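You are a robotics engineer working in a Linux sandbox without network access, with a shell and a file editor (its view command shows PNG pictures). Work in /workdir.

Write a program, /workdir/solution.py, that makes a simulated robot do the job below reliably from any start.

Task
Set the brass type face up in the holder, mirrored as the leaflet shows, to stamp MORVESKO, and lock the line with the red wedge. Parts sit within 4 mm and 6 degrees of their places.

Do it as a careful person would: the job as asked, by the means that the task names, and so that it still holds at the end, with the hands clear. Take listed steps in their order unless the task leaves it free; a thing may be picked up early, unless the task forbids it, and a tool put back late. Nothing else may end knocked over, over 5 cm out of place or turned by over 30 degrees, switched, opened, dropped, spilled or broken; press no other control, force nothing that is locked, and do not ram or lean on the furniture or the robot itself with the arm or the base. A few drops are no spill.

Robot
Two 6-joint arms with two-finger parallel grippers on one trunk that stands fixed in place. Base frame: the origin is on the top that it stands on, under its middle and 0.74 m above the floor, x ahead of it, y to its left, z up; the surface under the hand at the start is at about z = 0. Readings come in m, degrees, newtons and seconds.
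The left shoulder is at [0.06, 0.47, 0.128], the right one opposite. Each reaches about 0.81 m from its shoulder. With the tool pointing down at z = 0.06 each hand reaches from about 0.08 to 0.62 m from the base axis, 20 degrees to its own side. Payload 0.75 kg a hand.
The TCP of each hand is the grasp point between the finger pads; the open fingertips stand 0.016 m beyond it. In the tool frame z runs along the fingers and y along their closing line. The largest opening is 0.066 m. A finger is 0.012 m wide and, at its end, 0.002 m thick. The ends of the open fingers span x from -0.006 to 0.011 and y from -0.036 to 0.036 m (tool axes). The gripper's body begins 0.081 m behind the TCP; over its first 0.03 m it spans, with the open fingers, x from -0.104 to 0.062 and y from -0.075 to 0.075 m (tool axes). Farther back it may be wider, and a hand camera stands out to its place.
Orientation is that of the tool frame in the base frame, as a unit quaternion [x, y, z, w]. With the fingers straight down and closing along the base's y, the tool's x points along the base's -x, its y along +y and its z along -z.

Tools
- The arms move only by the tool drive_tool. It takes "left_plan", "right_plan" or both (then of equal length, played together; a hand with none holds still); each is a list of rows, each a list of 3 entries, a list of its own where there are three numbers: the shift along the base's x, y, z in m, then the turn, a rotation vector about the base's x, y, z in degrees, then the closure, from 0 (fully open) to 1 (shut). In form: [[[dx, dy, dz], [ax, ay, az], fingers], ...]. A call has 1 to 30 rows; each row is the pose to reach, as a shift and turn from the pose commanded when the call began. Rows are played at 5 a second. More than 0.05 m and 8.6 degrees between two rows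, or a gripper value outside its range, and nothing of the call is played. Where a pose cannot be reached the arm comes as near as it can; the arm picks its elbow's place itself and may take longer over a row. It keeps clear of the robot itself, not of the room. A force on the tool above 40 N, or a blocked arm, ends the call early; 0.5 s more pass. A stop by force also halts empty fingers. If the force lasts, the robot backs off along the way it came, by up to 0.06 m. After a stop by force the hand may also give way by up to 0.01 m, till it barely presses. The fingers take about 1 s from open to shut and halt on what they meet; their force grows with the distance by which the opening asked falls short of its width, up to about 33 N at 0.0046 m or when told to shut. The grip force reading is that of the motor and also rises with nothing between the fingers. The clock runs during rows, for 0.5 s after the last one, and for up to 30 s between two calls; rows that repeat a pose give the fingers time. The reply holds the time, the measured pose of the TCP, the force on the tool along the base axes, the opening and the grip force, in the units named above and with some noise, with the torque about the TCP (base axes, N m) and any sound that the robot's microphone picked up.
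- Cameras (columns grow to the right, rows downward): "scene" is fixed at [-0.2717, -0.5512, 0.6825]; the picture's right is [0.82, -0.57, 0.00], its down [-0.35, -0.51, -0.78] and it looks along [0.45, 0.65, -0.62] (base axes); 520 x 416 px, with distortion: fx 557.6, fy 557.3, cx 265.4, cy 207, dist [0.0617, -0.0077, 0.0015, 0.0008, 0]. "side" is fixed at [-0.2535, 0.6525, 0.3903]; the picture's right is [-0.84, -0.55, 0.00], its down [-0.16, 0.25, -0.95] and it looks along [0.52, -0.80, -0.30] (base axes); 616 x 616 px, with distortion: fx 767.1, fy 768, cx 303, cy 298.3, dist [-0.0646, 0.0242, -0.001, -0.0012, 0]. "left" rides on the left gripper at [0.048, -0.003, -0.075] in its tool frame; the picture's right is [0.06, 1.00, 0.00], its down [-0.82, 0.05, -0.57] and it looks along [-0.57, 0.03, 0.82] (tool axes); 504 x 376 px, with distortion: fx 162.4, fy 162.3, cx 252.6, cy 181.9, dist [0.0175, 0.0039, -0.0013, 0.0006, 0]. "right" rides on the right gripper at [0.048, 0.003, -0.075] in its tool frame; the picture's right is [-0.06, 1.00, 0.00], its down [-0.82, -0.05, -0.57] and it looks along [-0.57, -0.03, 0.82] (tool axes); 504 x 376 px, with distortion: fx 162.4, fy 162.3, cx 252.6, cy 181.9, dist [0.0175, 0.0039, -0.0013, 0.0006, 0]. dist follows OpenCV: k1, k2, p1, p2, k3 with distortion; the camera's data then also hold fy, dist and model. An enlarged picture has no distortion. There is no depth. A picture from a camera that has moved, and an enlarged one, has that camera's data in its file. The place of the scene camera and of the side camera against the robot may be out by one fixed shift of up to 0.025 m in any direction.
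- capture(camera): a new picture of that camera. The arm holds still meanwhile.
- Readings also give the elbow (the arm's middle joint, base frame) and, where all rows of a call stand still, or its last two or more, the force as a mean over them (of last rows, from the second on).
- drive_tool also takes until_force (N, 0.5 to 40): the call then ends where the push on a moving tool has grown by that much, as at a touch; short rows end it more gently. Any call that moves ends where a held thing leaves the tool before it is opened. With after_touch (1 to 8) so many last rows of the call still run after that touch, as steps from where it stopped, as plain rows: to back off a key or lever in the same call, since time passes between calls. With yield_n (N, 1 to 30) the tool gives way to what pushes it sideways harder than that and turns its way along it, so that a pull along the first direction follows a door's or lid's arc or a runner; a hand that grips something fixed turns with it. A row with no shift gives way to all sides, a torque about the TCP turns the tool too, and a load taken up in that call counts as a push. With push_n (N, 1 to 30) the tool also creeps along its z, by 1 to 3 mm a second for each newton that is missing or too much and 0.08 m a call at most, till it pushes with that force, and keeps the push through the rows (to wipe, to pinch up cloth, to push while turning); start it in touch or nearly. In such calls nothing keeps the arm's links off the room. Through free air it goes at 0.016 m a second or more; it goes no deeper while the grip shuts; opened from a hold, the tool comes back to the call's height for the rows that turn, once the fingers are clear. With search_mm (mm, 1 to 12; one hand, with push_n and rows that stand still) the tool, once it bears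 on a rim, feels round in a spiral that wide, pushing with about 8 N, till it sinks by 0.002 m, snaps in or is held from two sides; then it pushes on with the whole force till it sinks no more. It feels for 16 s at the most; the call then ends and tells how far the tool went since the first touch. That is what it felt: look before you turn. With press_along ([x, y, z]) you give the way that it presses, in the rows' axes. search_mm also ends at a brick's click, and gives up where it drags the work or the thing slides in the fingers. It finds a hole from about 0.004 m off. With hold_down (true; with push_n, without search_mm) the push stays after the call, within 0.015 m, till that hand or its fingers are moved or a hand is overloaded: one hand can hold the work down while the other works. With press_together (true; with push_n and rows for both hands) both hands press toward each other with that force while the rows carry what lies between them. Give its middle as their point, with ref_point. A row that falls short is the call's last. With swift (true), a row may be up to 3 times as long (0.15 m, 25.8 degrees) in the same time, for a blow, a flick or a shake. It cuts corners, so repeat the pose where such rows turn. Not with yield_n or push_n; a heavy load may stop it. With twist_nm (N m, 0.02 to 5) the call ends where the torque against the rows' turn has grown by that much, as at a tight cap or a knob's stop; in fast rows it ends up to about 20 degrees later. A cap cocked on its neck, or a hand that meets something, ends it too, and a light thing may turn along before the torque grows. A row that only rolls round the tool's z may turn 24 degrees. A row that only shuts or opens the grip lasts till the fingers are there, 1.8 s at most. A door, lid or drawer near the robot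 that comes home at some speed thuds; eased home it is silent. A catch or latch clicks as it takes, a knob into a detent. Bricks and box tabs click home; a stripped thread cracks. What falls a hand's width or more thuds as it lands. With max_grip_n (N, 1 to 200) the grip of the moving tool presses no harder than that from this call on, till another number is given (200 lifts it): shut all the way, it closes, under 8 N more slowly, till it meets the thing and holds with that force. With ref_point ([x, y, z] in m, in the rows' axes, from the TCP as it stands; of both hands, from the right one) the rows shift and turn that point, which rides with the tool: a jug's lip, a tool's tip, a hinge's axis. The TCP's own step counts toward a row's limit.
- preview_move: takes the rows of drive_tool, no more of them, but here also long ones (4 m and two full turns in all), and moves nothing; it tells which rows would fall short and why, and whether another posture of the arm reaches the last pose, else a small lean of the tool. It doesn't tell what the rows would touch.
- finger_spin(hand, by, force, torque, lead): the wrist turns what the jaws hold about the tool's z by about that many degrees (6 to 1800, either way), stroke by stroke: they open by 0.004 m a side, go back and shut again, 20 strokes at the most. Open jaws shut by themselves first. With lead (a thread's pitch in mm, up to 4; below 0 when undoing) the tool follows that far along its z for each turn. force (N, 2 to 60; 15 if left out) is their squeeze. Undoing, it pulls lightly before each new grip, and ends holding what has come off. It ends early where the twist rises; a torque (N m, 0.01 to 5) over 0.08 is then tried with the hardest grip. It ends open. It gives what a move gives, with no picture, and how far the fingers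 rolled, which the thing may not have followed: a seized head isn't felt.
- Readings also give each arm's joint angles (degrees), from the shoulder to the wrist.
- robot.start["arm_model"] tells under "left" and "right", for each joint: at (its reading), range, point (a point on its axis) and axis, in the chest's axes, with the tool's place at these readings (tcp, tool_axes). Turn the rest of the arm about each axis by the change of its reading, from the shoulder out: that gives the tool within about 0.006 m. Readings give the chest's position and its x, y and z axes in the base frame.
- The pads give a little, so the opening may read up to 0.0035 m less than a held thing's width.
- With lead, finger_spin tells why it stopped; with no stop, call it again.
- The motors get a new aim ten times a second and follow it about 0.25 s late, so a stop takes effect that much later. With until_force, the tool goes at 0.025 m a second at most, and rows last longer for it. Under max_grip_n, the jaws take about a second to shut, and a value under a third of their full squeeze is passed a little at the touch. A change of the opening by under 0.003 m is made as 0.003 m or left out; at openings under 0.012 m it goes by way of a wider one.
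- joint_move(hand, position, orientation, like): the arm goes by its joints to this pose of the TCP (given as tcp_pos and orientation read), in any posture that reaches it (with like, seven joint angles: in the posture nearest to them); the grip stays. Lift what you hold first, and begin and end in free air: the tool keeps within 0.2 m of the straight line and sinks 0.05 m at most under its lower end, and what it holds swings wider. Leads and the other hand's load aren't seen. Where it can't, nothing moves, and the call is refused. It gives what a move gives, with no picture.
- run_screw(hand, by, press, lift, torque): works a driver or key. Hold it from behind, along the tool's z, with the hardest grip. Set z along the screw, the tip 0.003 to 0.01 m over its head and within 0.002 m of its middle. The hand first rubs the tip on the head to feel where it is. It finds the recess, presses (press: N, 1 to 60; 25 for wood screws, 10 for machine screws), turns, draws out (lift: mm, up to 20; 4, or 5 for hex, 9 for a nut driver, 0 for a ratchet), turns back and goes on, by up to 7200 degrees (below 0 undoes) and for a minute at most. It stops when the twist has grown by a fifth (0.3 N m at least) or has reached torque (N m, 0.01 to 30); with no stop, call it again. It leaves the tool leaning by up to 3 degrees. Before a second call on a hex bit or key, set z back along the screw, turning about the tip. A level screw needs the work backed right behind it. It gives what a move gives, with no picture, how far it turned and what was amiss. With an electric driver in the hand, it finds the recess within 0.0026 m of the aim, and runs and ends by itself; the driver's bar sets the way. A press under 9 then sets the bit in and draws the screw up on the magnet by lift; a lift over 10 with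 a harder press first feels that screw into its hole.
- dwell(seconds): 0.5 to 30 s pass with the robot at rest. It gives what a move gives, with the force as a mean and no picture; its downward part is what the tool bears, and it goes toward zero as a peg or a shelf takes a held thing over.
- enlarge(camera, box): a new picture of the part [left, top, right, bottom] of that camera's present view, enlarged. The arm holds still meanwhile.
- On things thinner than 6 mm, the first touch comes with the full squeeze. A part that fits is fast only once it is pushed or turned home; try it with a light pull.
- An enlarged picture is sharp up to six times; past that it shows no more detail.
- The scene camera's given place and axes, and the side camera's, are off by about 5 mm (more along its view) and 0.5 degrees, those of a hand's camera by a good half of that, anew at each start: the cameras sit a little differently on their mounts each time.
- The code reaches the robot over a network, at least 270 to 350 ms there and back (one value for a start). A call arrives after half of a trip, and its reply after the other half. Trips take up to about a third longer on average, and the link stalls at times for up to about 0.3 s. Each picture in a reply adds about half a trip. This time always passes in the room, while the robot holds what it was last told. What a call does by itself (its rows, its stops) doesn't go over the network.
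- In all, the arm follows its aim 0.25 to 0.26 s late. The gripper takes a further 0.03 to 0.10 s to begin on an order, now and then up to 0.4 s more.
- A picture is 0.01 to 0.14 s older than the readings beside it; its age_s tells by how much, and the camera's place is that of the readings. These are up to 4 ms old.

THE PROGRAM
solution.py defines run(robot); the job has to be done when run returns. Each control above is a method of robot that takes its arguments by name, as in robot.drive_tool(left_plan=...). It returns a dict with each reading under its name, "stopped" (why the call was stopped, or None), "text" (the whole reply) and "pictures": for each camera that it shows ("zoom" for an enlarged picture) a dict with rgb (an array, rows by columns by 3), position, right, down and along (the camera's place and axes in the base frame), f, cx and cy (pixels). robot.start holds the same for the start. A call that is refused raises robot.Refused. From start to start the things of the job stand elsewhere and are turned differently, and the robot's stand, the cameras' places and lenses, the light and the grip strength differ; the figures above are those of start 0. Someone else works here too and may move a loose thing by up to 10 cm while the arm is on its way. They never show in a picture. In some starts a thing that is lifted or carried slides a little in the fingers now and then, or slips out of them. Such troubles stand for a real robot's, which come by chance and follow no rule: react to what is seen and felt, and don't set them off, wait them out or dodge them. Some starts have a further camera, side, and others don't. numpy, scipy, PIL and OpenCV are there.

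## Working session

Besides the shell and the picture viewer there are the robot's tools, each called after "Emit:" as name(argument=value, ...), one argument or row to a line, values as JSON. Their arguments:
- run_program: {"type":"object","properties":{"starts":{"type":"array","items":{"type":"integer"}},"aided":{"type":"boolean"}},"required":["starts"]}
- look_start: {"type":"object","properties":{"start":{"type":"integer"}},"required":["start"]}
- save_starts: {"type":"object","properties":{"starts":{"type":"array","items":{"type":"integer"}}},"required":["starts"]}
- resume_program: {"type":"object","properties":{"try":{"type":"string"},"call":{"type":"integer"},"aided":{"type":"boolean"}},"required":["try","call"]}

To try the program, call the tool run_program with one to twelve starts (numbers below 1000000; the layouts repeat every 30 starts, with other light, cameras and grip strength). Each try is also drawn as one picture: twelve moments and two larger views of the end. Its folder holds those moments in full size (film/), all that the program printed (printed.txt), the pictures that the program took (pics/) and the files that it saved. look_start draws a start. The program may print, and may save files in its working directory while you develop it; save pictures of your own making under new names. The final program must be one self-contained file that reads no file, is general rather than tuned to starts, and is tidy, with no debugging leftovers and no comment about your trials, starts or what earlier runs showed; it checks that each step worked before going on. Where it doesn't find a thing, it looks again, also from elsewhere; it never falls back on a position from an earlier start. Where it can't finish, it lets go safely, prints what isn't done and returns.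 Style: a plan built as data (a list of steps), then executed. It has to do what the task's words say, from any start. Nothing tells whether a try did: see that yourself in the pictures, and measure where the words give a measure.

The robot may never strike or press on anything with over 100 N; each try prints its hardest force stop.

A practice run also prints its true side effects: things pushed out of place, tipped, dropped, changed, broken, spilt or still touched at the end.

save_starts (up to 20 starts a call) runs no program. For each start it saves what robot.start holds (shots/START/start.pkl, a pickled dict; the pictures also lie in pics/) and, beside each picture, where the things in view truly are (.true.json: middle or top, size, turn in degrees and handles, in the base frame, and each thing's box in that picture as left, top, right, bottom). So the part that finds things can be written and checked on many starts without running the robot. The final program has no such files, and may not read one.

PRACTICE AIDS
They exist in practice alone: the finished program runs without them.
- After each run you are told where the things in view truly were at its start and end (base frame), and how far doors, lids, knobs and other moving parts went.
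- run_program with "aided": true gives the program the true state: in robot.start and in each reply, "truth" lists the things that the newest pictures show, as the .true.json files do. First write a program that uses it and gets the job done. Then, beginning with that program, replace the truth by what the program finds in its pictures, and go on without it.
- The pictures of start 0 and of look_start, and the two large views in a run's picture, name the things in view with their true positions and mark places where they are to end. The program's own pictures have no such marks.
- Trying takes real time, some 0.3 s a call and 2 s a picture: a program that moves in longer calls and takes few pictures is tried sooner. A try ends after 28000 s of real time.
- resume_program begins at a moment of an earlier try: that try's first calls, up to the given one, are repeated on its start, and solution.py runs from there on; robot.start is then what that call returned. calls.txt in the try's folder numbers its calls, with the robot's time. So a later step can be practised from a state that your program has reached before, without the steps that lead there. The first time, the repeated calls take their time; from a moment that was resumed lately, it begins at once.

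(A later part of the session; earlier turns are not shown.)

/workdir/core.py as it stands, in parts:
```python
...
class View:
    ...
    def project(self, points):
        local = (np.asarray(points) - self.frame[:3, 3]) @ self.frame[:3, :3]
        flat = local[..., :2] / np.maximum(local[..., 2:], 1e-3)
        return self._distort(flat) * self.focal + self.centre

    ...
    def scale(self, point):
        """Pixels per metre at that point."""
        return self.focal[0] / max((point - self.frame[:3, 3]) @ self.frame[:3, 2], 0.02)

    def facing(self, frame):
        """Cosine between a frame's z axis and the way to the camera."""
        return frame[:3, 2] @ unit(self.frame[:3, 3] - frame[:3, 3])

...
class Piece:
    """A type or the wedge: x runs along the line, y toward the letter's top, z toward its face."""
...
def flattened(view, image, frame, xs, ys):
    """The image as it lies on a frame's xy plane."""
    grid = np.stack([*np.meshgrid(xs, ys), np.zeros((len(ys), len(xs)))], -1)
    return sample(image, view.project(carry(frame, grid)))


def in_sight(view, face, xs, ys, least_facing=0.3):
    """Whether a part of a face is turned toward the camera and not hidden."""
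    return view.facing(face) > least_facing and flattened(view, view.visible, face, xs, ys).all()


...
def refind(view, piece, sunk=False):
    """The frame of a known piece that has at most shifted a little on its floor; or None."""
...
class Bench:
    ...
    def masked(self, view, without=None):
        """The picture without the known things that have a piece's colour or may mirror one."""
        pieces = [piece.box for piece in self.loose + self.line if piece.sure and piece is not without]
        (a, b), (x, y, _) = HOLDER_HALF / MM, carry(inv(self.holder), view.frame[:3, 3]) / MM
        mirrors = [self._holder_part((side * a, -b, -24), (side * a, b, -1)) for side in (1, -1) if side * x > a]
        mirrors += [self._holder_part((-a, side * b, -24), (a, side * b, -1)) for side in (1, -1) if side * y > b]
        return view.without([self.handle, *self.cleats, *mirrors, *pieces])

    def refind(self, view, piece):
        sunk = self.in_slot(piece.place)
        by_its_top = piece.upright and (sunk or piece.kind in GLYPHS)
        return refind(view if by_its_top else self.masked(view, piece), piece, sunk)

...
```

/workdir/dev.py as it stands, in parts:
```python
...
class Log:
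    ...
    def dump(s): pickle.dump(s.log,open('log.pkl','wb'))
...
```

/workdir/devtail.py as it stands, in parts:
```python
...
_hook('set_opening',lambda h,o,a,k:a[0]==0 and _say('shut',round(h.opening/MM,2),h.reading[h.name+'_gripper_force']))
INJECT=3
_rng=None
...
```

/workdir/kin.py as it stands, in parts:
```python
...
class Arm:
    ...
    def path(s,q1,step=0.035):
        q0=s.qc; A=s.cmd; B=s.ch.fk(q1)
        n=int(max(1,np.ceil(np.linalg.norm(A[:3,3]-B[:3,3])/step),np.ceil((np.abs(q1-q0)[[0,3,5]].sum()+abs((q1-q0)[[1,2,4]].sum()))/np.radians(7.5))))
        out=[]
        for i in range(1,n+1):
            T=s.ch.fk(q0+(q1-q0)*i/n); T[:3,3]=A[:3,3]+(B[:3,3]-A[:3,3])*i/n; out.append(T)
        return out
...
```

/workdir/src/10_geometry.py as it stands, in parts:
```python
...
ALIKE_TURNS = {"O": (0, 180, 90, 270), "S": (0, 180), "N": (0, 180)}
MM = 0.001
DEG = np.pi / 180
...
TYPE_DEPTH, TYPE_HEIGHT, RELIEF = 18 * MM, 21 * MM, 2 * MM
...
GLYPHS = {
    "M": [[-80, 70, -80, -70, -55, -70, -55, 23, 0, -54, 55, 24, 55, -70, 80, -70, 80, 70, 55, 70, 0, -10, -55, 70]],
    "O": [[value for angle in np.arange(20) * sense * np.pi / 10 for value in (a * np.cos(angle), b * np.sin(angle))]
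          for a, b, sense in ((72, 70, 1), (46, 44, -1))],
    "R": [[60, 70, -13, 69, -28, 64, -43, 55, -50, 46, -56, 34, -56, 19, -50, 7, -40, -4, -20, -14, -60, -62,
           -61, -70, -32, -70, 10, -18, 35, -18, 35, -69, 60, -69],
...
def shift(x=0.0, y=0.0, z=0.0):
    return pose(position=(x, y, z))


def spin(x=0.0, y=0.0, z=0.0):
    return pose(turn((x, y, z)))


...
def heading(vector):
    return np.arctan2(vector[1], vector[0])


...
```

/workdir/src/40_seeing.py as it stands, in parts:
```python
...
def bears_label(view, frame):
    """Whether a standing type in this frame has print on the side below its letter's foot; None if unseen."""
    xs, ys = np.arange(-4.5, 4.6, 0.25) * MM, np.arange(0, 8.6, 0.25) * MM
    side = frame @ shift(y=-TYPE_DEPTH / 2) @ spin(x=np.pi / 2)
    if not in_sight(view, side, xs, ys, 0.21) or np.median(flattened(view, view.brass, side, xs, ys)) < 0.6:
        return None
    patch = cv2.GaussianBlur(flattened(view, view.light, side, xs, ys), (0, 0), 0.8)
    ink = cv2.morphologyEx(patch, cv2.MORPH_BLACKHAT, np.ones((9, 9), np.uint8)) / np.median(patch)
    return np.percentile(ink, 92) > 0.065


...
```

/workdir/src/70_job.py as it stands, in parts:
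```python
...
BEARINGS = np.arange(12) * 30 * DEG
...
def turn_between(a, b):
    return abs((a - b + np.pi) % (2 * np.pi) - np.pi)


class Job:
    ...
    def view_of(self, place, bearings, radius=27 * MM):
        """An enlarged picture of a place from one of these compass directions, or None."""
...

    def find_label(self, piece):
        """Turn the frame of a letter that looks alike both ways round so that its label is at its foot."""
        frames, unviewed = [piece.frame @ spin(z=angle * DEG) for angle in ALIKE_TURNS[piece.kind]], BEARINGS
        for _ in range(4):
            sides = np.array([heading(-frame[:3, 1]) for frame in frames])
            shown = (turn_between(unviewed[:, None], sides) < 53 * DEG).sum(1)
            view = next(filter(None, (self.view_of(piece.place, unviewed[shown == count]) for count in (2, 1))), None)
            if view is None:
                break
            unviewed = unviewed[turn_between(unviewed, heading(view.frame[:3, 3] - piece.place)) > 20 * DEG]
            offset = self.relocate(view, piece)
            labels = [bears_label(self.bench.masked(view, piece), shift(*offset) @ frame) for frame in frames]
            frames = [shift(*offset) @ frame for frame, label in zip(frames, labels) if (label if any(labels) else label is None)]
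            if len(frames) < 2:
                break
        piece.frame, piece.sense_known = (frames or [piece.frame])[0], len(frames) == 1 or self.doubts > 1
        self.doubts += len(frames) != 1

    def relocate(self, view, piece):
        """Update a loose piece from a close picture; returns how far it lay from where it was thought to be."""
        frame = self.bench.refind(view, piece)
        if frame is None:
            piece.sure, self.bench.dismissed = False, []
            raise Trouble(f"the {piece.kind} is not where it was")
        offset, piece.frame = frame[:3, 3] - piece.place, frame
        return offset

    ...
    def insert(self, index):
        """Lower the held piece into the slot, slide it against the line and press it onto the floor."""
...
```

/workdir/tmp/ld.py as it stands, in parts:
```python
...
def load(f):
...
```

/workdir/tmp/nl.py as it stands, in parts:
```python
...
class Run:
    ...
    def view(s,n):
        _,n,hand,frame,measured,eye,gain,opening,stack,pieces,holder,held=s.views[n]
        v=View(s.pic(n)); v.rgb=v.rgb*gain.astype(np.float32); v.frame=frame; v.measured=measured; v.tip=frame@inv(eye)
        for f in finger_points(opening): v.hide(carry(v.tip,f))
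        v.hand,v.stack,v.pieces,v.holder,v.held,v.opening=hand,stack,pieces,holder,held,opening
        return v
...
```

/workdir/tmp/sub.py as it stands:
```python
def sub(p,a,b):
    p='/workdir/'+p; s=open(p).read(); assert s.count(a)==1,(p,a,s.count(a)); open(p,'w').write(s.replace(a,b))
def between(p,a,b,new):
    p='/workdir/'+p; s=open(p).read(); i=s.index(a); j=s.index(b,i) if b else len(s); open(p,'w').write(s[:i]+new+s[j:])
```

View /workdir/tmp/m1.png

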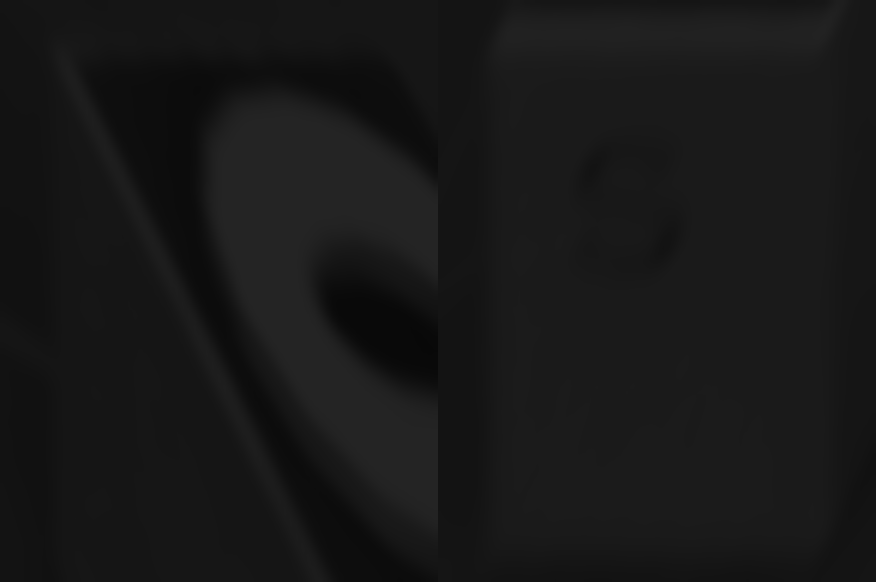

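```bash
cd /workdir/tmp; ls ../runs | tr '\n' ' '; du -sh ../runs; df -h . | tail -1; python -c "
from nl import *
R=Run('016_start32'); print(R.calls[606][4].keys()); print(R.calls[606][4].get('truth'))
"; cat ../src/20_camera.py
```

```text
003_start0 004_start0 005_start14 005_start2 005_start3 005_start5 006_start4 007_start4 008_start4 009_start1 010_start4 011_start1 011_start12 011_start18 012_start1 012_start4 013_start1 013_start10 013_start14 013_start16 013_start17 013_start19 013_start2 013_start24 013_start28 013_start30 013_start7 013_start8 014_start1 014_start11 014_start13 014_start15 014_start19 014_start20 014_start21 014_start22 014_start23 014_start6 014_start7 014_start9 015_start21 015_start22 015_start25 015_start26 015_start27 015_start29 015_start3 015_start5 016_start0 016_start12 016_start18 016_start32 016_start36 016_start39 016_start4 016_start43 3.0G	../runs
/dev/vda        252G  4.5G   77G   6% /
dict_keys(['stopped', 'text', '5.97 times; it has an f, cx and cy of its own', 'truth'])
[{'name': 'brass type', 'centre': [0.222, -0.093, 0.036], 'size': [0.019, 0.018, 0.023], 'yaw': -90.0, 'tilt': 0, 'foot_top_z': [0.024, 0.047]}, {'name': 'brass type', 'centre': [0.368, 0.218, 0.024], 'size': [0.017, 0.018, 0.023], 'yaw': 65.0, 'tilt': 0, 'foot_top_z': [0.012, 0.035]}, {'name': 'brass type', 'centre': [0.221, -0.059, 0.036], 'size': [0.015, 0.018, 0.023], 'yaw': -90.0, 'tilt': 0, 'foot_top_z': [0.024, 0.047]}, {'name': 'brass type', 'centre': [0.221, -0.043, 0.036], 'size': [0.016, 0.018, 0.023], 'yaw': -90.0, 'tilt': 0, 'foot_top_z': [0.024, 0.047]}, {'name': 'brass type', 'centre': [0.221, -0.029, 0.036], 'size': [0.013, 0.018, 0.023], 'yaw': -90.0, 'tilt': 0, 'foot_top_z': [0.024, 0.047]}, {'name': 'brass type', 'centre': [0.285, -0.316,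 0.024], 'size': [0.014, 0.018, 0.023], 'yaw': -111.0, 'tilt': 0, 'foot_top_z': [0.012, 0.035]}, {'name': 'brass type', 'centre': [0.383, -0.048, 0.024], 'size': [0.016, 0.018, 0.023], 'yaw': -116.0, 'tilt': 0, 'foot_top_z': [0.012, 0.035]}, {'name': 'brass type', 'centre': [0.221, -0.075, 0.036], 'size': [0.017, 0.018, 0.023], 'yaw': -90.0, 'tilt': 0, 'foot_top_z': [0.024, 0.047]}, {'name': 'locking wedge', 'centre': [0.312, -0.358, 0.022], 'size': [0.02, 0.018, 0.02], 'yaw': -97.0, 'tilt': 0, 'foot_top_z': [0.012, 0.033]}, {'name': 'spare type', 'centre': [0.218, -0.168, 0.024], 'size': [0.014, 0.018, 0.023], 'yaw': -90.0, 'tilt': 0, 'foot_top_z': [0.012, 0.035]}, {'name': 'spare type', 'centre': [0.288, 0.216, 0.024], 'size': [0.018, 0.018, 0.023], 'yaw': -90.0, 'tilt': 0, 'foot_top_z': [0.012, 0.035]}, {'name': 'foil type holder', 'centre': [0.274, -0.028, 0.024], 'size': [0.173, 0.147, 0.024], 'yaw': -90.0, 'tilt': 0, 'foot_top_z': [0.012, 0.036]}, {'name': 'foil type board', 'centre': [0.276, -0.028, 0.01], 'size': [0.68, 0.24, 0.019], 'yaw': -90.0, 'tilt': 0, 'foot_top_z': [0.0, 0.019]}, {'name': 'spare type', 'centre': [0.218, 0.164, 0.024], 'size': [0.017, 0.018, 0.023], 'yaw': -90.0, 'tilt': 0, 'foot_top_z': [0.012, 0.035]}]
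# ---------------------------------------------------------------------------- pictures

class View:
    """A picture with its lens; frame is the best known pose of the camera."""

    def __init__(self, picture):
        self.rgb = np.asarray(picture["rgb"], np.float32)
        self.size = np.array(self.rgb.shape[1::-1])
        self.focal = np.array([picture["f"], picture.get("fy", picture["f"])])
        self.centre = np.array([picture["cx"], picture["cy"]])
        self.dist = np.asarray(picture.get("dist", np.zeros(5)), float)
        axes = np.column_stack([picture["right"], picture["down"], picture["along"]])
        self.frame = pose(Rotation.from_matrix(axes).as_matrix(), picture["position"])
        self.tip, self.measured = None, False
        self.visible = np.pad(np.ones(self.size[::-1] - 4, np.uint8), 2)

    def _distort(self, flat):
        if not self.dist.any():
            return flat
        k1, k2, p1, p2, k3 = self.dist
        x, y = flat[..., 0], flat[..., 1]
        r = x * x + y * y
        gain = 1 + r * (k1 + r * (k2 + r * k3))
        return np.stack([x * gain + 2 * p1 * x * y + p2 * (r + 2 * x * x),
                         y * gain + p1 * (r + 2 * y * y) + 2 * p2 * x * y], -1)

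    def rays(self, pixels):
        """Lines of sight in the camera's axes."""
        seen = (np.asarray(pixels, float) - self.centre) / self.focal
        flat = seen.copy()
        for _ in range(8):
            flat += 0.9 * (seen - self._distort(flat))
        return np.concatenate([flat, np.ones(flat.shape[:-1] + (1,))], -1)

    def project(self, points):
        local = (np.asarray(points) - self.frame[:3, 3]) @ self.frame[:3, :3]
        flat = local[..., :2] / np.maximum(local[..., 2:], 1e-3)
        return self._distort(flat) * self.focal + self.centre

    def at_height(self, pixels, z):
        rays = self.rays(pixels) @ self.frame[:3, :3].T
        eye = self.frame[:3, 3]
        return eye + rays * (z - eye[2]) / np.minimum(rays[..., 2:], -1e-3)

    def hide(self, points):
        """Mark what lies behind these points' hull as not to be seen."""
        pixels = np.clip(self.project(points), -5000, 5000).astype(np.int32)
        cv2.fillConvexPoly(self.visible, cv2.convexHull(pixels), 0)

    def without(self, boxes):
        """The same picture with what lies behind these boxes hidden."""
        view = copy(self)
        view.visible = self.visible.copy()
        for frame, half in boxes:
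            corners = box_corners(frame, half + MM)
            if ((corners - self.frame[:3, 3]) @ self.frame[:3, 2]).min() > 0.02:
                view.hide(corners)
        return view

    def shows(self, pixels):
        column, row = np.moveaxis(np.clip(np.round(pixels), 0, self.size - 1).astype(int), -1, 0)
        return self.visible[row, column] > 0

    def scale(self, point):
        """Pixels per metre at that point."""
        return self.focal[0] / max((point - self.frame[:3, 3]) @ self.frame[:3, 2], 0.02)

    def facing(self, frame):
        """Cosine between a frame's z axis and the way to the camera."""
        return frame[:3, 2] @ unit(self.frame[:3, 3] - frame[:3, 3])

    @cached_property
    def _logs(self):
        return cv2.split(np.log(cv2.GaussianBlur(self.rgb, (0, 0), 0.8 if self.dist.any() else 1.5) + 5))

    @cached_property
    def light(self):
        return cv2.GaussianBlur(np.sqrt(self.rgb[..., :2].sum(2)), (0, 0), 0.8)

    @cached_property
    def pale(self):
        return cv2.GaussianBlur(np.sqrt(self.rgb[..., ::2].min(2)), (0, 0), 0.8)

    @cached_property
    def bright_red(self):
        return cv2.GaussianBlur(np.sqrt(np.maximum(self.rgb[..., 0] - self.rgb[..., 1:].max(2), 0)), (0, 0), 1.0)

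    @cached_property
    def brass(self):
        r, g, b = self._logs
        return np.clip((g - b - 1.3 * np.abs(r - g - 0.06)) / 0.55, 0, 1)

    @cached_property
    def red(self):
        r, g, b = self._logs
        return np.clip((r - g - np.abs(g - b)) / 0.8, 0, 1)

    @cached_property
    def grey(self):
        r, g, b = self._logs
        return np.clip(1.2 - np.hypot(r - g, g - b) / 0.35, 0, 1)


def sample(image, pixels):
    return ndimage.map_coordinates(image, [pixels[..., 1], pixels[..., 0]], order=1, mode="nearest")


def mat_tint(rgb):
    """The mat's colour in this picture relative to its green, as a list of one or none."""
    pixels = cv2.blur(rgb, (5, 5))[::4, ::4].reshape(-1, 3) + 1
    r, g, b = pixels.T
    mat = pixels[(g > 1.18 * r) & (g > 30) & (b > 0.5 * g) & (b < 1.25 * g)]
    return [np.median(mat / mat[:, 1:2], 0)] if len(mat) > 0.08 * len(pixels) else []


def mat_mask(rgb):
    r, g, b = cv2.split(cv2.GaussianBlur(rgb, (0, 0), 1.0) + 3)
    return (g > 1.13 * r) & (g > 1.02 * b) & (g > 22) & (b > 0.65 * g)


def edge_normals(view, points, directions):
    """Pixels of points on an edge, and the normals on the left of the edge's direction."""
    pixels = view.project(points)
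    along = unit(view.project(points + directions * 1e-4) - pixels)
    return pixels, np.stack([along[:, 1], -along[:, 0]], 1)


def find_edges(image, pixels, normals, reach):
    """Where the image rises most steeply along each normal, and how steeply."""
    steps = np.arange(-reach - 1, reach + 1.01, 0.5)
    profile = sample(image, pixels[:, None] + normals[:, None] * steps[:, None])
    rise, steps = profile[:, 2:] - profile[:, :-2], steps[1:-1]
    k = np.clip(np.argmax(rise * np.exp(-0.5 * (steps / reach) ** 2), 1), 1, len(steps) - 2)
    before, peak, after = (rise[np.arange(len(k)), k + i] for i in (-1, 0, 1))
    fraction = np.clip(0.5 * (before - after) / np.minimum(before - 2 * peak + after, -1e-9), -1, 1)
    return pixels + normals * (steps[k] + 0.5 * fraction)[:, None], peak


def along_edges(loops, spacing):
    """Points and directions along closed outlines."""
    points, directions = [], []
    for loop in loops:
        for a, b in zip(loop, np.roll(loop, -1, 0)):
            count = max(1, int(norm(b - a) / spacing))
            points += [a + (b - a) * (k + 0.5) / count for k in range(count)]
            directions += [unit(b - a)] * count
    return np.array(points), np.array(directions)


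def fit_edges(frame, outline, sources, spread, reaches):
    """Move a frame till its outline lies on rising edges of the sources (view, image, least rise).

    spread says how far each degree of freedom may go. Returns the frame and the share of points that fit.
    """
    step, share = np.zeros(6), 0.0
    for reach in reaches:
        moved, slopes, misses, found = nudged(frame, step), [], [], []
        points, directions = carry(moved, outline[0]), outline[1] @ moved[:3, :3].T
        for view, image, least_rise in sources:
            pixels, normals = edge_normals(view, points, directions)
            scale = view.scale(moved[:3, 3])
            edges, rise = find_edges(image, pixels, normals, max(reach * scale, 1.5))
            shown = view.shows(pixels)
            gradient = np.stack([((view.project(points + axis) - pixels) * normals).sum(1)
                                 for axis in np.eye(3) * 1e-5], 1) / 1e-5 / scale
            slopes += list(np.hstack([gradient, np.cross(points - moved[:3, 3], gradient)])[shown])
            misses += list(((edges - pixels) * normals).sum(1)[shown] / scale)
            found += list(rise[shown] > least_rise)
        if sum(found) < 12:
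            return frame, 0.0
        slopes, misses, prior = np.array(slopes), np.array(misses), np.diag(1 / np.square(spread))
        weighted = slopes.T * np.array(found) / (1 + (misses / (0.4 * reach)) ** 2) / (0.3 * MM) ** 2
        step += np.linalg.solve(weighted @ slopes + prior, weighted @ misses - prior @ step)
        share = np.mean(np.array(found) & (np.abs(misses) < 0.6 * reach))
    return nudged(frame, step), share


# ---------------------------------------------------------------------------- the mat's ruling

def ruling_pixels(view):
    """Points on thin bright lines of the mat: cell, subpixel place, tangent and strength."""
    sigma = 1.1
    on_mat = cv2.erode(mat_mask(view.rgb).astype(np.uint8), np.ones((5, 5), np.uint8), borderValue=0) > 0
    image = np.log(view.rgb.mean(2) + 8)
    smooth, dx, dy, dxx, dyy, dxy = (ndimage.gaussian_filter(image, sigma, order=order)
                                     for order in (0, (0, 1), (1, 0), (0, 2), (2, 0), (1, 1)))
    a, b = ndimage.gaussian_filter(dxx - dyy, 1.5), ndimage.gaussian_filter(2 * dxy, 1.5)
    angle = 0.5 * np.arctan2(-b, -a)
    nx, ny = np.cos(angle), np.sin(angle)
    curvature = dxx * nx * nx + 2 * dxy * nx * ny + dyy * ny * ny
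    offset = -(dx * nx + dy * ny) / np.minimum(curvature, -1e-9)
    strength = np.hypot(a, b) * sigma ** 2
    ridge = on_mat & (np.abs(offset) < 0.6) & (curvature < 0) & (strength > 0.0025)
    cells = np.argwhere(ridge)[:, ::-1]
    normals = np.stack([nx[ridge], ny[ridge]], -1)
    pixels = cells + offset[ridge, None] * normals
    drops = [sample(smooth, pixels) - sample(smooth, pixels + side * 2.3 * sigma * normals) for side in (1, -1)]
    even = np.minimum(*drops) > 0.25 * np.maximum(*drops)
    return cells[even], pixels[even], normals[even, ::-1] * (-1, 1), strength[ridge][even]


def ruling_rotation(view, cells, rays, tangents, strength):
    """Camera rotation that lays straight strokes along x or y, and the axis of each point's stroke."""
    rotation = view.frame[:3, :3]
    planes, world = unit(np.cross(rays, tangents)) @ rotation.T, rays @ rotation.T
    misfit = np.abs(planes[:, :2]) / np.sqrt(np.maximum(1 - world[:, :2] ** 2, 0.05))
    usable = (misfit.min(1) < 0.35) & (world[:, 2] < -0.4)
    strokes, runs_along = [], np.full(len(rays), -1)
    for axis in (0, 1):
        members = np.flatnonzero(usable & (misfit.argmin(1) == axis))
        canvas = np.zeros(view.rgb.shape[:2], np.uint8)
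        canvas[cells[members, 1], cells[members, 0]] = 1
        labels = cv2.connectedComponents(cv2.dilate(canvas, np.ones((2, 2), np.uint8)))[1]
        labels = labels[cells[members, 1], cells[members, 0]]
        for label in np.flatnonzero(np.bincount(labels, minlength=1) >= 7):
            stroke = members[labels == label]
            values, vectors = np.linalg.eigh(rays[stroke].T @ rays[stroke])
            if np.sqrt(max(values[0], 0) / len(stroke)) * view.focal[0] < 0.6:
                runs_along[stroke] = axis
                weight = min(len(stroke), 50) ** 2 * min(strength[stroke].mean() / 0.008, 1.5)
                strokes.append((vectors[:, 0], vectors[:, 1], axis, weight))
    if len(strokes) < 12:
        return None, runs_along
    planes, directions, axes, weights = map(np.array, zip(*strokes))
    each = np.arange(len(axes)), axes
    for tolerance in (0.15, 0.1, 0.06, 0.04, 0.025, 0.015, 0.012, 0.012):
        world = planes @ rotation.T
        lever = np.maximum(np.abs((directions @ rotation.T)[each]), 0.3)
        error, slope = world[each] / lever, np.cross(world, np.eye(3)[axes]) / lever[:, None]
        weighted = slope.T * weights / (1 + (error / tolerance) ** 2) ** 2
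        rotation = turn(-np.linalg.solve(weighted @ slope + np.eye(3), weighted @ error)) @ rotation
    return rotation, runs_along


def ruling_pose(view):
    """Camera pose against a crossing of two bold lines, and how clearly those stand out; or None."""
    cells, pixels, tangents, strength = ruling_pixels(view)
    if len(pixels) < 150:
        return None
    rays = unit(view.rays(pixels))
    rotation, runs_along = ruling_rotation(view, cells, rays, view.rays(pixels + tangents), strength)
    if rotation is None or min(np.sum(runs_along == 0), np.sum(runs_along == 1)) < 40:
        return None
    kept = runs_along >= 0
    rays, across, strength = rays[kept], 1 - runs_along[kept], strength[kept]
    each, trust = (np.arange(len(rays)), across), np.minimum(strength / 0.01, 1.5)

    world = rays @ rotation.T
    heights = (view.frame[2, 3] - MAT_Z) * np.exp(np.arange(-0.16, 0.16, 0.002))
    spread = (world[:, :2] / -world[:, 2:])[each]
    waves = np.exp(2j * np.pi * heights[:, None] * spread / RULING) * trust * world[:, 2] ** 4
    sums = np.stack([waves[:, across == axis].sum(1) for axis in (0, 1)], 1)
    best = np.argmax(np.abs(sums).sum(1))
    eye = np.append(-np.angle(sums[best]) / (2 * np.pi) * RULING, MAT_Z + heights[best])

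    for tolerance in np.array([2, 2, 1.5, 1, 0.7, 0.5, 0.4, 0.3, 0.3]) * MM:
        world, height = rays @ rotation.T, eye[2] - MAT_Z
        reach = height * world / -world[:, 2:]
        place = (eye + reach)[each]
        gradient = np.eye(3)[across]
        gradient[:, 2] = reach[each] / height
        blur = np.maximum(norm(reach, axis=1) * norm(gradient, axis=1) / 0.13, 0.8)
        slope = np.hstack([np.cross(reach, gradient), gradient]) / blur[:, None]
        error = (place - np.round(place / RULING) * RULING) / blur
        weighted = slope.T * trust / (1 + (error / tolerance) ** 2) ** 2
        step = -np.linalg.solve(weighted @ slope + 1e-7 * np.eye(6), weighted @ error)
        rotation, eye = turn(step[:3]) @ rotation, eye + step[3:]
    fitting = np.abs(error) < 0.5 * MM
    if trust[fitting].sum() < 0.8 * trust.sum():
        return None

    line, clarity = np.round(place / RULING).astype(int) % 5, []
    for axis in (0, 1):
        groups = [strength[fitting & (across == axis) & (line == k)] for k in range(5)]
        boldness = np.array([group.sum() / (len(group) + 10) for group in groups])
        eye[axis] -= boldness.argmax() * RULING
        clarity.append(boldness.max() / max(np.sort(boldness)[-2], 1e-6))
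    return pose(rotation, eye), min(clarity)
```

```bash
cd /workdir/tmp; cat > t21.py <<'E'
from nl import *
import sys
out=[]
for d in sorted(glob.glob('/workdir/runs/01[3-6]_*')):
    name=os.path.basename(d)
    try: R=Run(name)
    except Exception as e: print(name,e); continue
    for n,note in R.views.items():
        if R.calls[n][2]!='enlarge' or n not in R.files: continue
        stack=note[8]
        if not stack or stack[-1] not in('find_label','pick'): continue
        truth=R.calls[n][4].get('truth')
        if not truth: continue
        v=R.view(n)
        for k,f,s in v.pieces:
            if k not in GLYPHS or not s or f[2,2]<0.99 or f[2,3]>0.025: continue
            if norm(v.project(f[:3,3])-v.size/2)>60: continue
            fr=refind(v,Piece(k,f))
            if fr is None: continue
            t=min((t for t in truth if 'type' in t['name'] and t['size'][0]<.03),key=lambda t:norm(np.array(t['centre'])-fr[:3,3]))
            if norm(np.array(t['centre'])-fr[:3,3])>0.02 or t['tilt']>5: continue
            for a in (0,90,180,270):
                if k!='O' and a%180: continue
                frame=fr@spin(z=a*DEG)
                dy=(heading(frame[:3,0])/DEG-t['yaw']+180)%360-180
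                xs, ys = np.arange(-4.5, 4.6, 0.25) * MM, np.arange(0, 8.6, 0.25) * MM
                side = frame @ shift(y=-TYPE_DEPTH / 2) @ spin(x=np.pi / 2)
                if not in_sight(v, side, xs, ys, 0.21) or np.median(flattened(v, v.brass, side, xs, ys)) < 0.6: continue
                big=flattened(v, v.light, side, np.arange(-6.5,6.6,.25)*MM, np.arange(-2,10.6,.25)*MM)
                out.append(dict(run=name,n=n,k=k,dy=dy,facing=v.facing(side),big=big,stack=stack[-1],scale=v.scale(fr[:3,3])))
    print(name,len(out),flush=True)
pickle.dump(out,open('labels.pkl','wb'))
E
timeout 550 python t21.py | tail -3
cat > t22.py <<'E'
from nl import *
D=pickle.load(open('labels.pkl','rb'))
def old(big):
    patch = cv2.GaussianBlur(big[8:8+35,8:8+37], (0, 0), 0.8)
    ink = cv2.morphologyEx(patch, cv2.MORPH_BLACKHAT, np.ones((9, 9), np.uint8)) / np.median(patch)
    return np.percentile(ink, 92)
pos=[d for d in D if abs(d['dy'])<40]; neg=[d for d in D if abs(d['dy'])>=40]
for d in D: d['s']=old(d['big'])
print(len(pos),len(neg))
print('pos',np.sort([d['s'] for d in pos])[:30].round(3).tolist())
print('neg',np.sort([d['s'] for d in neg])[-30:].round(3).tolist())
pos.sort(key=lambda d:d['s']); neg.sort(key=lambda d:-d['s'])
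def tile(d):
    b=d['big'][::-1]; b=cv2.resize(np.clip(128+(b/np.median(b)-1)*600,0,255).astype(np.uint8),None,fx=2.5,fy=2.5)
    cv2.putText(b,'%s %.3f f%.2f'%(d['k'],d['s'],d['facing']),(1,10),0,0.38,255,1); return b
rows=[pos[:11],pos[11:22],pos[::len(pos)//11][:11],neg[:11],neg[11:22]]
cv2.imwrite('m1.png',np.vstack([np.hstack([tile(d) for d in r]) for r in rows]))
E
python t22.py
```

```text
016_start39 420
016_start4 430
016_start43 447
106 341
pos [0.05900000035762787, 0.07599999755620956, 0.10199999809265137, 0.11100000143051147, 0.12099999934434891, 0.12099999934434891, 0.12099999934434891, 0.125, 0.12700000405311584, 0.12700000405311584, 0.1420000046491623, 0.14800000190734863, 0.14900000393390656, 0.15399999916553497, 0.15399999916553497, 0.15399999916553497, 0.15700000524520874, 0.15800000727176666, 0.17100000381469727, 0.1720000058412552, 0.17399999499320984, 0.17399999499320984, 0.17599999904632568, 0.17599999904632568, 0.18000000715255737, 0.18199999630451202, 0.1860000044107437, 0.18799999356269836, 0.19099999964237213, 0.19900000095367432]
neg [0.01899999938905239, 0.01899999938905239, 0.019999999552965164, 0.019999999552965164, 0.019999999552965164, 0.019999999552965164, 0.019999999552965164, 0.019999999552965164, 0.020999999716877937, 0.020999999716877937, 0.020999999716877937, 0.020999999716877937, 0.02199999988079071, 0.02199999988079071, 0.023000000044703484, 0.023000000044703484, 0.024000000208616257, 0.024000000208616257, 0.024000000208616257, 0.024000000208616257, 0.024000000208616257, 0.02500000037252903, 0.026000000536441803, 0.026000000536441803, 0.026000000536441803, 0.02800000086426735, 0.02800000086426735, 0.028999999165534973, 0.029999999329447746, 0.03099999949336052]
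```

View /workdir/tmp/m1.png

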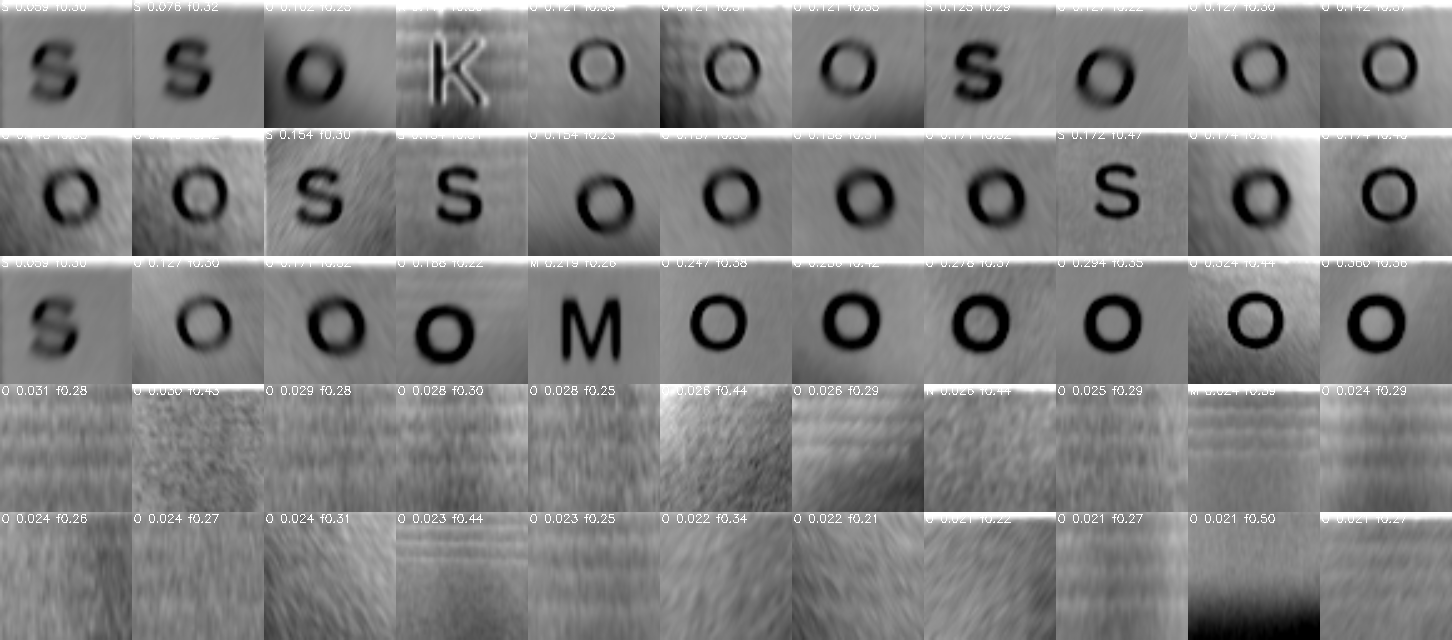

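```bash
cd /workdir; cp -r src tmp/src_016; cat > tmp/e1.py <<'E'
import sys; sys.path.insert(0,'/workdir/tmp')
from sub import *
sub('src/40_seeing.py','''    """Whether a standing type in this frame has print on the side below its letter's foot; None if unseen."""''','''    """Whether a standing type in this frame has print on the side below its letter's foot; None if unclear."""''')
sub('src/40_seeing.py','''    ink = cv2.morphologyEx(patch, cv2.MORPH_BLACKHAT, np.ones((9, 9), np.uint8)) / np.median(patch)
    return np.percentile(ink, 92) > 0.065
''','''    ink = np.percentile(cv2.morphologyEx(patch, cv2.MORPH_BLACKHAT, np.ones((9, 9), np.uint8)), 92) / np.median(patch)
    return None if 0.035 < ink < 0.055 else bool(ink > 0.045)
''')
s=open('/workdir/src/70_job.py').read()
a=s.index('    def find_label(self, piece):'); b=s.index('    def relocate(self, view, piece):')
s=s[:a]+'''    def find_label(self, piece):
        """Turn the frame of a letter that looks alike both ways round so that its label is at its foot."""
        frames = np.array([piece.frame @ spin(z=angle * DEG) for angle in ALIKE_TURNS[piece.kind]])
        votes, unviewed = np.zeros(len(frames)), BEARINGS
        for _ in range(5):
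            sides = heading(-frames[votes == votes.max(), :3, 1].T)
            shown = (turn_between(unviewed[:, None], sides) < 53 * DEG).sum(1)
            view = next(filter(None, (self.view_of(piece.place, unviewed[shown == count]) for count in (2, 1))), None)
            if view is None:
                break
            unviewed = unviewed[turn_between(unviewed, heading(view.frame[:3, 3] - piece.place)) > 20 * DEG]
            frames = shift(*self.relocate(view, piece)) @ frames
            votes += [{True: 3, False: -1, None: 0}[bears_label(self.bench.masked(view, piece), frame)]
                      for frame in frames]
            if np.sum(votes > 0) == 1:
                break
        clear = np.sum(votes == votes.max()) == 1
        piece.frame, piece.sense_known = frames[votes.argmax()], clear or self.doubts > 1
        self.doubts += not clear

'''+s[b:]
open('/workdir/src/70_job.py','w').write(s)
E
python tmp/e1.py; sed -i 's/^INJECT=3/INJECT=0/' devtail.py; ./build.sh; cat src/30_arm.py
```

```text
# ---------------------------------------------------------------------------- the arms

TCP_TO_TIP = shift(3 * MM, 0, 16 * MM)
FULL_OPENING = 66 * MM


class Chain:
    """Closed-form kinematics of an arm, in the joint angles and TCP poses that the robot reads."""

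    def __init__(self, start, name):
        model, used = start["arm_model"][name], [0, 1, 3, 4, 5, 6]
        points = np.array(model["point"])[used] + start["chest position"]
        tcp = np.array(model["tcp"]) + start["chest position"]
        self.shoulder, upper = points[1], points[2] - points[1]
        self.lengths = norm([upper, points[4] - points[2], tcp - points[4]], axis=1)
        self.bend = np.arccos(unit(upper)[2]) * np.sign(upper[0]) - model["at"][1] * DEG
        self.sense = np.sign(model["axis"][0][2])
        self.low, self.high = np.array(model["range"])[used].T * DEG + [[3 * DEG], [-3 * DEG]]
        self.low[2] = self.bend + 30 * DEG

    def forward(self, q):
        q = np.asarray(q)
        swing, pitch = self.sense * q[..., 0], q[..., 1]
        upper = Rotation.from_euler("ZY", np.stack([swing, pitch + self.bend], -1))
        fore = Rotation.from_euler("ZY", np.stack([swing, pitch + q[..., 2]], -1))
        tool = fore * Rotation.from_euler("ZYZ", q[..., 3:] * (self.sense, 1, self.sense))
        links = sum(link.apply((0, 0, length)) for link, length in zip((upper, fore, tool), self.lengths))
        return pose(tool.as_matrix(), self.shoulder + links)

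    def wrist(self, tcp):
        return tcp[..., :3, 3] - self.lengths[2] * tcp[..., :3, 2]

    def inverse(self, tcp):
        a, b, _ = self.lengths
        x, y, z = np.moveaxis(self.wrist(tcp) - self.shoulder, -1, 0)
        knee = np.arccos(np.clip((x * x + y * y + z * z - a * a - b * b) / (2 * a * b), -1, 1))
        upper = np.arctan2(np.hypot(x, y), z) - np.arctan2(b * np.sin(knee), a + b * np.cos(knee))
        swing = np.arctan2(y, x)
        fore = Rotation.from_euler("ZY", np.stack([swing, upper + knee], -1)).as_matrix()
        m = np.swapaxes(fore, -1, -2) @ tcp[..., :3, :3]
        return np.stack([self.sense * swing, upper - self.bend, knee + self.bend,
                         self.sense * np.arctan2(m[..., 1, 2], m[..., 0, 2]),
                         np.arccos(np.clip(m[..., 2, 2], -1, 1)),
                         self.sense * np.arctan2(m[..., 2, 1], -m[..., 2, 0])], -1)


class Halted(Trouble):
    """The robot ended a move by itself."""


class Hand:
    """An arm with its gripper and camera. Poses are true poses of the fingertips' middle."""

    ERROR_SPREAD = np.repeat([0.05, 8 * MM, 2 * MM, 0.005], [6, 3, 3, 3])
    SIGHTING_SPREAD = np.repeat([0.4 * MM, 0.002], 3)
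    SMALLEST_STEP = np.array([0.02, 0.05, 0.05, 0.12, 0.12, 0.15]) * DEG

    def __init__(self, robot, name, ruling):
        self.robot, self.name, self.ruling = robot, name, ruling
        self.chain = Chain(robot.start, name)
        self.side = np.sign(self.chain.shoulder[1])
        self.reading = robot.start
        self.mount = inv(self.tcp_as_read) @ View(robot.start["pictures"][name]).frame
        self.errors = np.zeros(15)
        self.sightings, self.tints = [], []
        self.lag = np.array([[-0.15, -1.6, -0.8, -0.1, -0.2, -0.1], [0.15, 0.1, 0.1, 0.1, 0.2, 0.1]]) * DEG
        self.aim, self.aim_known = self.joints, False
        self.closure = 0.0

    # ---- where the hand is

    @property
    def tcp_as_read(self):
        rotation = Rotation.from_quat(self.reading[self.name + "_orientation"])
        return pose(rotation.as_matrix(), self.reading[self.name + "_tcp_pos"])

    @property
    def joints(self):
        return self.chain.inverse(self.tcp_as_read)

    @property
    def opening(self):
        return self.reading[self.name + "_gripper_width"]

    @property
    def tip(self):
        return self.tip_at(self.joints)

    @property
    def eye(self):
        """The camera's pose in the fingertip frame."""
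        return inv(TCP_TO_TIP) @ self.mount

    def _camera_mount(self, errors):
        return self.mount @ pose(turn(errors[12:]), errors[9:12])

    def camera_at(self, q, errors=None):
        errors = self.errors if errors is None else errors
        return shift(*errors[6:9]) @ self.chain.forward(q + errors[:6]) @ self._camera_mount(errors)

    def tip_at(self, q):
        return self.camera_at(q) @ inv(self.eye)

    def joints_for(self, tip):
        tcp = shift(*-self.errors[6:9]) @ tip @ self.eye @ inv(self._camera_mount(self.errors))
        return self.chain.inverse(tcp) - self.errors[:6]

    def slack(self, tip):
        """Least distance of any joint from its limit; negative where the pose is out of reach."""
        q = self.joints_for(tip)
        return np.minimum(q - self.chain.low, self.chain.high - q).min(-1)

    # ---- calibration

    def learn(self, q, camera):
        """Refit joint offsets, base shift and camera mount to all sightings, the newest most."""
        self.sightings.append((q, camera))
        joints, cameras = map(np.array, zip(*self.sightings))
        weights = np.ones((len(joints), 1)) / self.SIGHTING_SPREAD
        weights[-1] *= 4

        def misfit(errors):
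            misses = difference(self.camera_at(joints, errors), cameras) * weights
            return np.append(misses, errors / self.ERROR_SPREAD)

        self.errors = least_squares(misfit, self.errors, x_scale=self.ERROR_SPREAD, max_nfev=5).x

    def _view(self, picture):
        view = View(picture)
        if view.dist.any():
            self.tints += mat_tint(view.rgb)
        if self.tints:
            view.rgb = view.rgb * (MAT_TINT / np.median(self.tints, 0)).astype(np.float32)
        view.frame, view.tip = self.camera_at(self.joints), self.tip
        for finger in finger_points(self.opening):
            view.hide(carry(view.tip, finger))
        return view

    def look(self):
        """A wide picture; where it shows the mat, it also improves the calibration."""
        view = self._view(self.robot.capture(camera=self.name)["pictures"][self.name])
        camera = self.ruling.locate(view, inv(self.eye), known=len(self.sightings) >= 4)
        if camera is not None:
            self.learn(self.joints, camera)
            view.frame, view.tip, view.measured = camera, camera @ inv(self.eye), True
        return view

    def zoom(self, wide, point, radius):
        """An enlarged picture around a point; wide is a picture taken from the same pose."""
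        half = np.clip(radius * wide.scale(point), wide.size[1] / 12, wide.size[1] / 2) * wide.size / wide.size[1]
        middle = np.clip(wide.project(point), half, wide.size - half)
        part = [int(round(value)) for value in (*(middle - half), *(middle + half))]
        view = self._view(self.robot.enlarge(camera=self.name, box=part)["pictures"]["zoom"])
        view.measured = wide.measured
        return view

    # ---- motion

    def take_stand(self, q):
        """Go to these joint angles through free air; afterwards the commanded pose is known exactly."""
        tcp = self.chain.forward(q)
        self.reading = self.robot.joint_move(hand=self.name, position=tcp[:3, 3].tolist(),
                                             orientation=Rotation.from_matrix(tcp[:3, :3]).as_quat().tolist())
        self.aim_known = not self.reading["stopped"]
        self.aim = np.array(q) if self.aim_known else self.joints

    def back_off(self, height):
        """After a halt: rise to a height and learn the commanded pose anew."""
        self.aim = self.joints
        rise = max(height - self.tip[2, 3], 5 * MM)
        count = int(rise / (15 * MM)) + 1
        rows = [[[0, 0, rise * min(row / count, 1)], [0, 0, 0], self.closure] for row in range(1, count + 3)]
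        self.reading = self.robot.drive_tool(**{self.name + "_plan": rows})
        self.take_stand(np.minimum(self.joints, self.chain.high))

    def _rows(self, aims):
        steps = difference(self.chain.forward(aims), self.chain.forward(self.aim))
        return [[step[:3].tolist(), (step[3:] / DEG).tolist(), self.closure] for step in steps]

    def find_swing_limit(self):
        """Ask how far the arm may swing toward the trunk."""
        free, blocked = 55 * DEG, 95 * DEG
        for _ in range(8):
            trial = np.array([(free + blocked) / 2, 0.45, 1.35, 0, np.pi - 1.8, 0])
            rows = self._rows(np.array([np.append(55 * DEG, trial[1:]), trial]))
            reply = self.robot.preview_move(**{self.name + "_plan": rows})
            free, blocked = (free, trial[0]) if "fall short" in reply["text"] else (trial[0], blocked)
        self.chain.high[0] = free - 0.75 * DEG

    def play(self, targets, **options):
        """Drive through these commanded joint angles, a row each unless a step is too long."""
        aims = [self.aim]
        for target in np.minimum(targets, self.chain.high + (0.25 * DEG, 1, 1, 1, 1, 1)):
            step = difference(*self.chain.forward([target, aims[-1]]))
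            count = int(max(norm(step[:3]) / (40 * MM), norm(step[3:]) / (7.5 * DEG))) + 1
            aims += list(np.linspace(aims[-1], target, count + 1)[1:])
        aims = np.array(aims[1:])
        while len(aims):
            too_far = np.append(np.abs(aims - self.aim)[:30].sum(1) > 170 * DEG, True)
            count = max(1, np.argmax(too_far))
            self.reading = self.robot.drive_tool(**{self.name + "_plan": self._rows(aims[:count])}, **options)
            if self.reading["stopped"] or "out of reach" in self.reading["text"]:
                self.aim, self.aim_known = self.joints, False
                raise Halted(self.reading["stopped"] or "a pose was out of reach")
            self.aim, aims = aims[count - 1], aims[count:]

    def way(self, start, goal, pace):
        """Joint angles along a straight line of the wrist, with the tool's height changing evenly."""
        ends = self.chain.forward([start, goal])
        wrists = self.chain.wrist(ends)
        step = difference(ends[1], ends[0])
        twist = abs((goal - start)[[0, 3, 5]] @ (1, 0, -1)) + abs((goal - start)[[1, 2, 4]].sum())
        count = int(max(1, np.ceil(norm(step[:3]) / pace), np.ceil(max(twist, norm(step[3:])) / (5 * DEG))))
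        share = np.linspace(0, 1, count + 1)[1:, None]
        poses = self.chain.forward(start + (goal - start) * share)
        poses[:, :3, 3] += wrists[0] + (wrists[1] - wrists[0]) * share - self.chain.wrist(poses)
        poses[:, 2, 3] = ends[0, 2, 3] + step[2] * share[:, 0]
        return self.chain.inverse(poses)

    def move(self, *tips, pace=30 * MM, free=True):
        """Go straight from pose to pose, leading each joint by its friction; free moves refine that lead."""
        start, aims = self.joints, []
        for goal in map(self.joints_for, tips):
            way = self.way(start, goal, pace)
            steps = np.diff(np.vstack([start, way]), axis=0)
            sense = np.sign(steps) * (np.abs(steps) * len(way) > self.SMALLEST_STEP)
            led = way + self.lag.mean(0) + sense * np.diff(self.lag, axis=0) / 2
            start, aims = goal, [*aims, *led, led[-1]]
        self.play(aims)
        if free:
            trailing = self.aim - self.joints
            for joint in np.flatnonzero(sense[-1]):
                side = int(sense[-1, joint] > 0)
                self.lag[side, joint] += 0.8 * (trailing[joint] - self.lag[side, joint])

    def settle(self, tip, tolerance=(0.7 * MM,) * 3, tries=6):
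        """Repeat the move till the fingertips are within tolerance along the world's axes."""
        for _ in range(tries):
            self.move(tip, pace=15 * MM)
            miss = difference(self.tip, tip)
            if np.all(np.abs(miss[:3]) < tolerance) and norm(miss[3:]) < 0.8 * DEG:
                break
        return miss

    def set_opening(self, opening, **options):
        self.closure = float(np.clip(1 - opening / FULL_OPENING, 0, 1))
        self.play([self.aim] * 2, **options)


class Ruling:
    """Ties camera poses that are known only up to a bold square of the mat to one world frame."""

    def __init__(self):
        self.origin = None

    def locate(self, view, to_tip, known):
        """The camera's true pose, or None; known says that the predicted pose is good to a few mm."""
        found = ruling_pose(view)
        if found is None:
            return None
        camera, clarity = found
        offset = (view.frame @ to_tip - camera @ to_tip)[:2, 3]
        if self.origin is None and clarity > 1.45:
            self.origin = offset
        if self.origin is None or not (known or clarity > 1.45):
            return None
        period, limit = (BOLD_RULING, 9 * MM if known else 25 * MM) if clarity > 1.45 else (RULING, 2.5 * MM)
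        camera[:2, 3] += self.origin + np.round((offset - self.origin) / period) * period
        miss = difference(camera @ to_tip, view.frame @ to_tip)
        return camera if norm(miss[:3]) < limit and norm(miss[3:]) < (3 if known else 12) * DEG else None


def finger_outline(opening):
    """Points and directions on the open fingers' outline as the hand camera sees it."""
    points, directions = [], []
    for side in (-1, 1):
        outer, inner = np.array([4.88, 0, -0.1]) * MM, np.array([-4.88, 0, 0.1]) * MM
        back = outer + np.array([0, 2.46, 0]) * MM
        edges = ((back + np.array([2.64, 8.33, -16]) * MM, back, 16), (outer, inner, 10),
                 (inner, inner + np.array([-5.45, 1.47, -16]) * MM, 14))
        for a, b, count in edges:
            a, b = ((end + (0, opening / 2, 0)) * (1, side, 1) for end in (a, b)[::side])
            points += [a + (b - a) * share for share in np.linspace(0.12, 0.88, count)]
            directions += [unit(a - b)] * count
    return np.array(points), np.array(directions)


def sight_fingers(hand):
    """Correct the camera's place on the gripper by the open fingertips seen against the mat."""
    wide = hand.look()
    view = hand.zoom(wide, carry(wide.tip, (0, 0, -3 * MM)), 40 * MM)
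    view.frame, on_mat = hand.eye, mat_mask(view.rgb)
    if on_mat.mean() < 0.3:
        return False
    image = cv2.GaussianBlur(view.rgb[..., 1].astype(np.float32), (0, 0), 1.0)
    image = np.minimum(image / np.median(image[on_mat]), 0.8)
    points, directions = finger_outline(hand.opening)
    _, normals = edge_normals(view, points, directions)
    trials = np.array(list(product(np.arange(-7, 8) * MM, repeat=3)))
    pixels = view.project(points - trials[:, None])
    offset = trials[np.argmax((sample(image, pixels + 4 * normals) - sample(image, pixels - 4 * normals)).sum(1))]
    for reach in (6, 4, 3, 2):
        pixels, normals = edge_normals(view, points - offset, directions)
        edges, rise = find_edges(image, pixels, normals, reach)
        clear = rise > 0.04
        if clear.mean() < 0.6:
            return False
        fit = least_squares(lambda mm: ((view.project(points - mm * MM) - edges) * normals).sum(1)[clear],
                            offset / MM, loss="cauchy", f_scale=0.5)
        offset = fit.x * MM
    if np.mean(np.abs(fit.fun) < 1.0) < 0.7:
        return False
    hand.mount = shift(*offset) @ hand.mount
    hand.learn(*hand.sightings.pop())
    return True
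```

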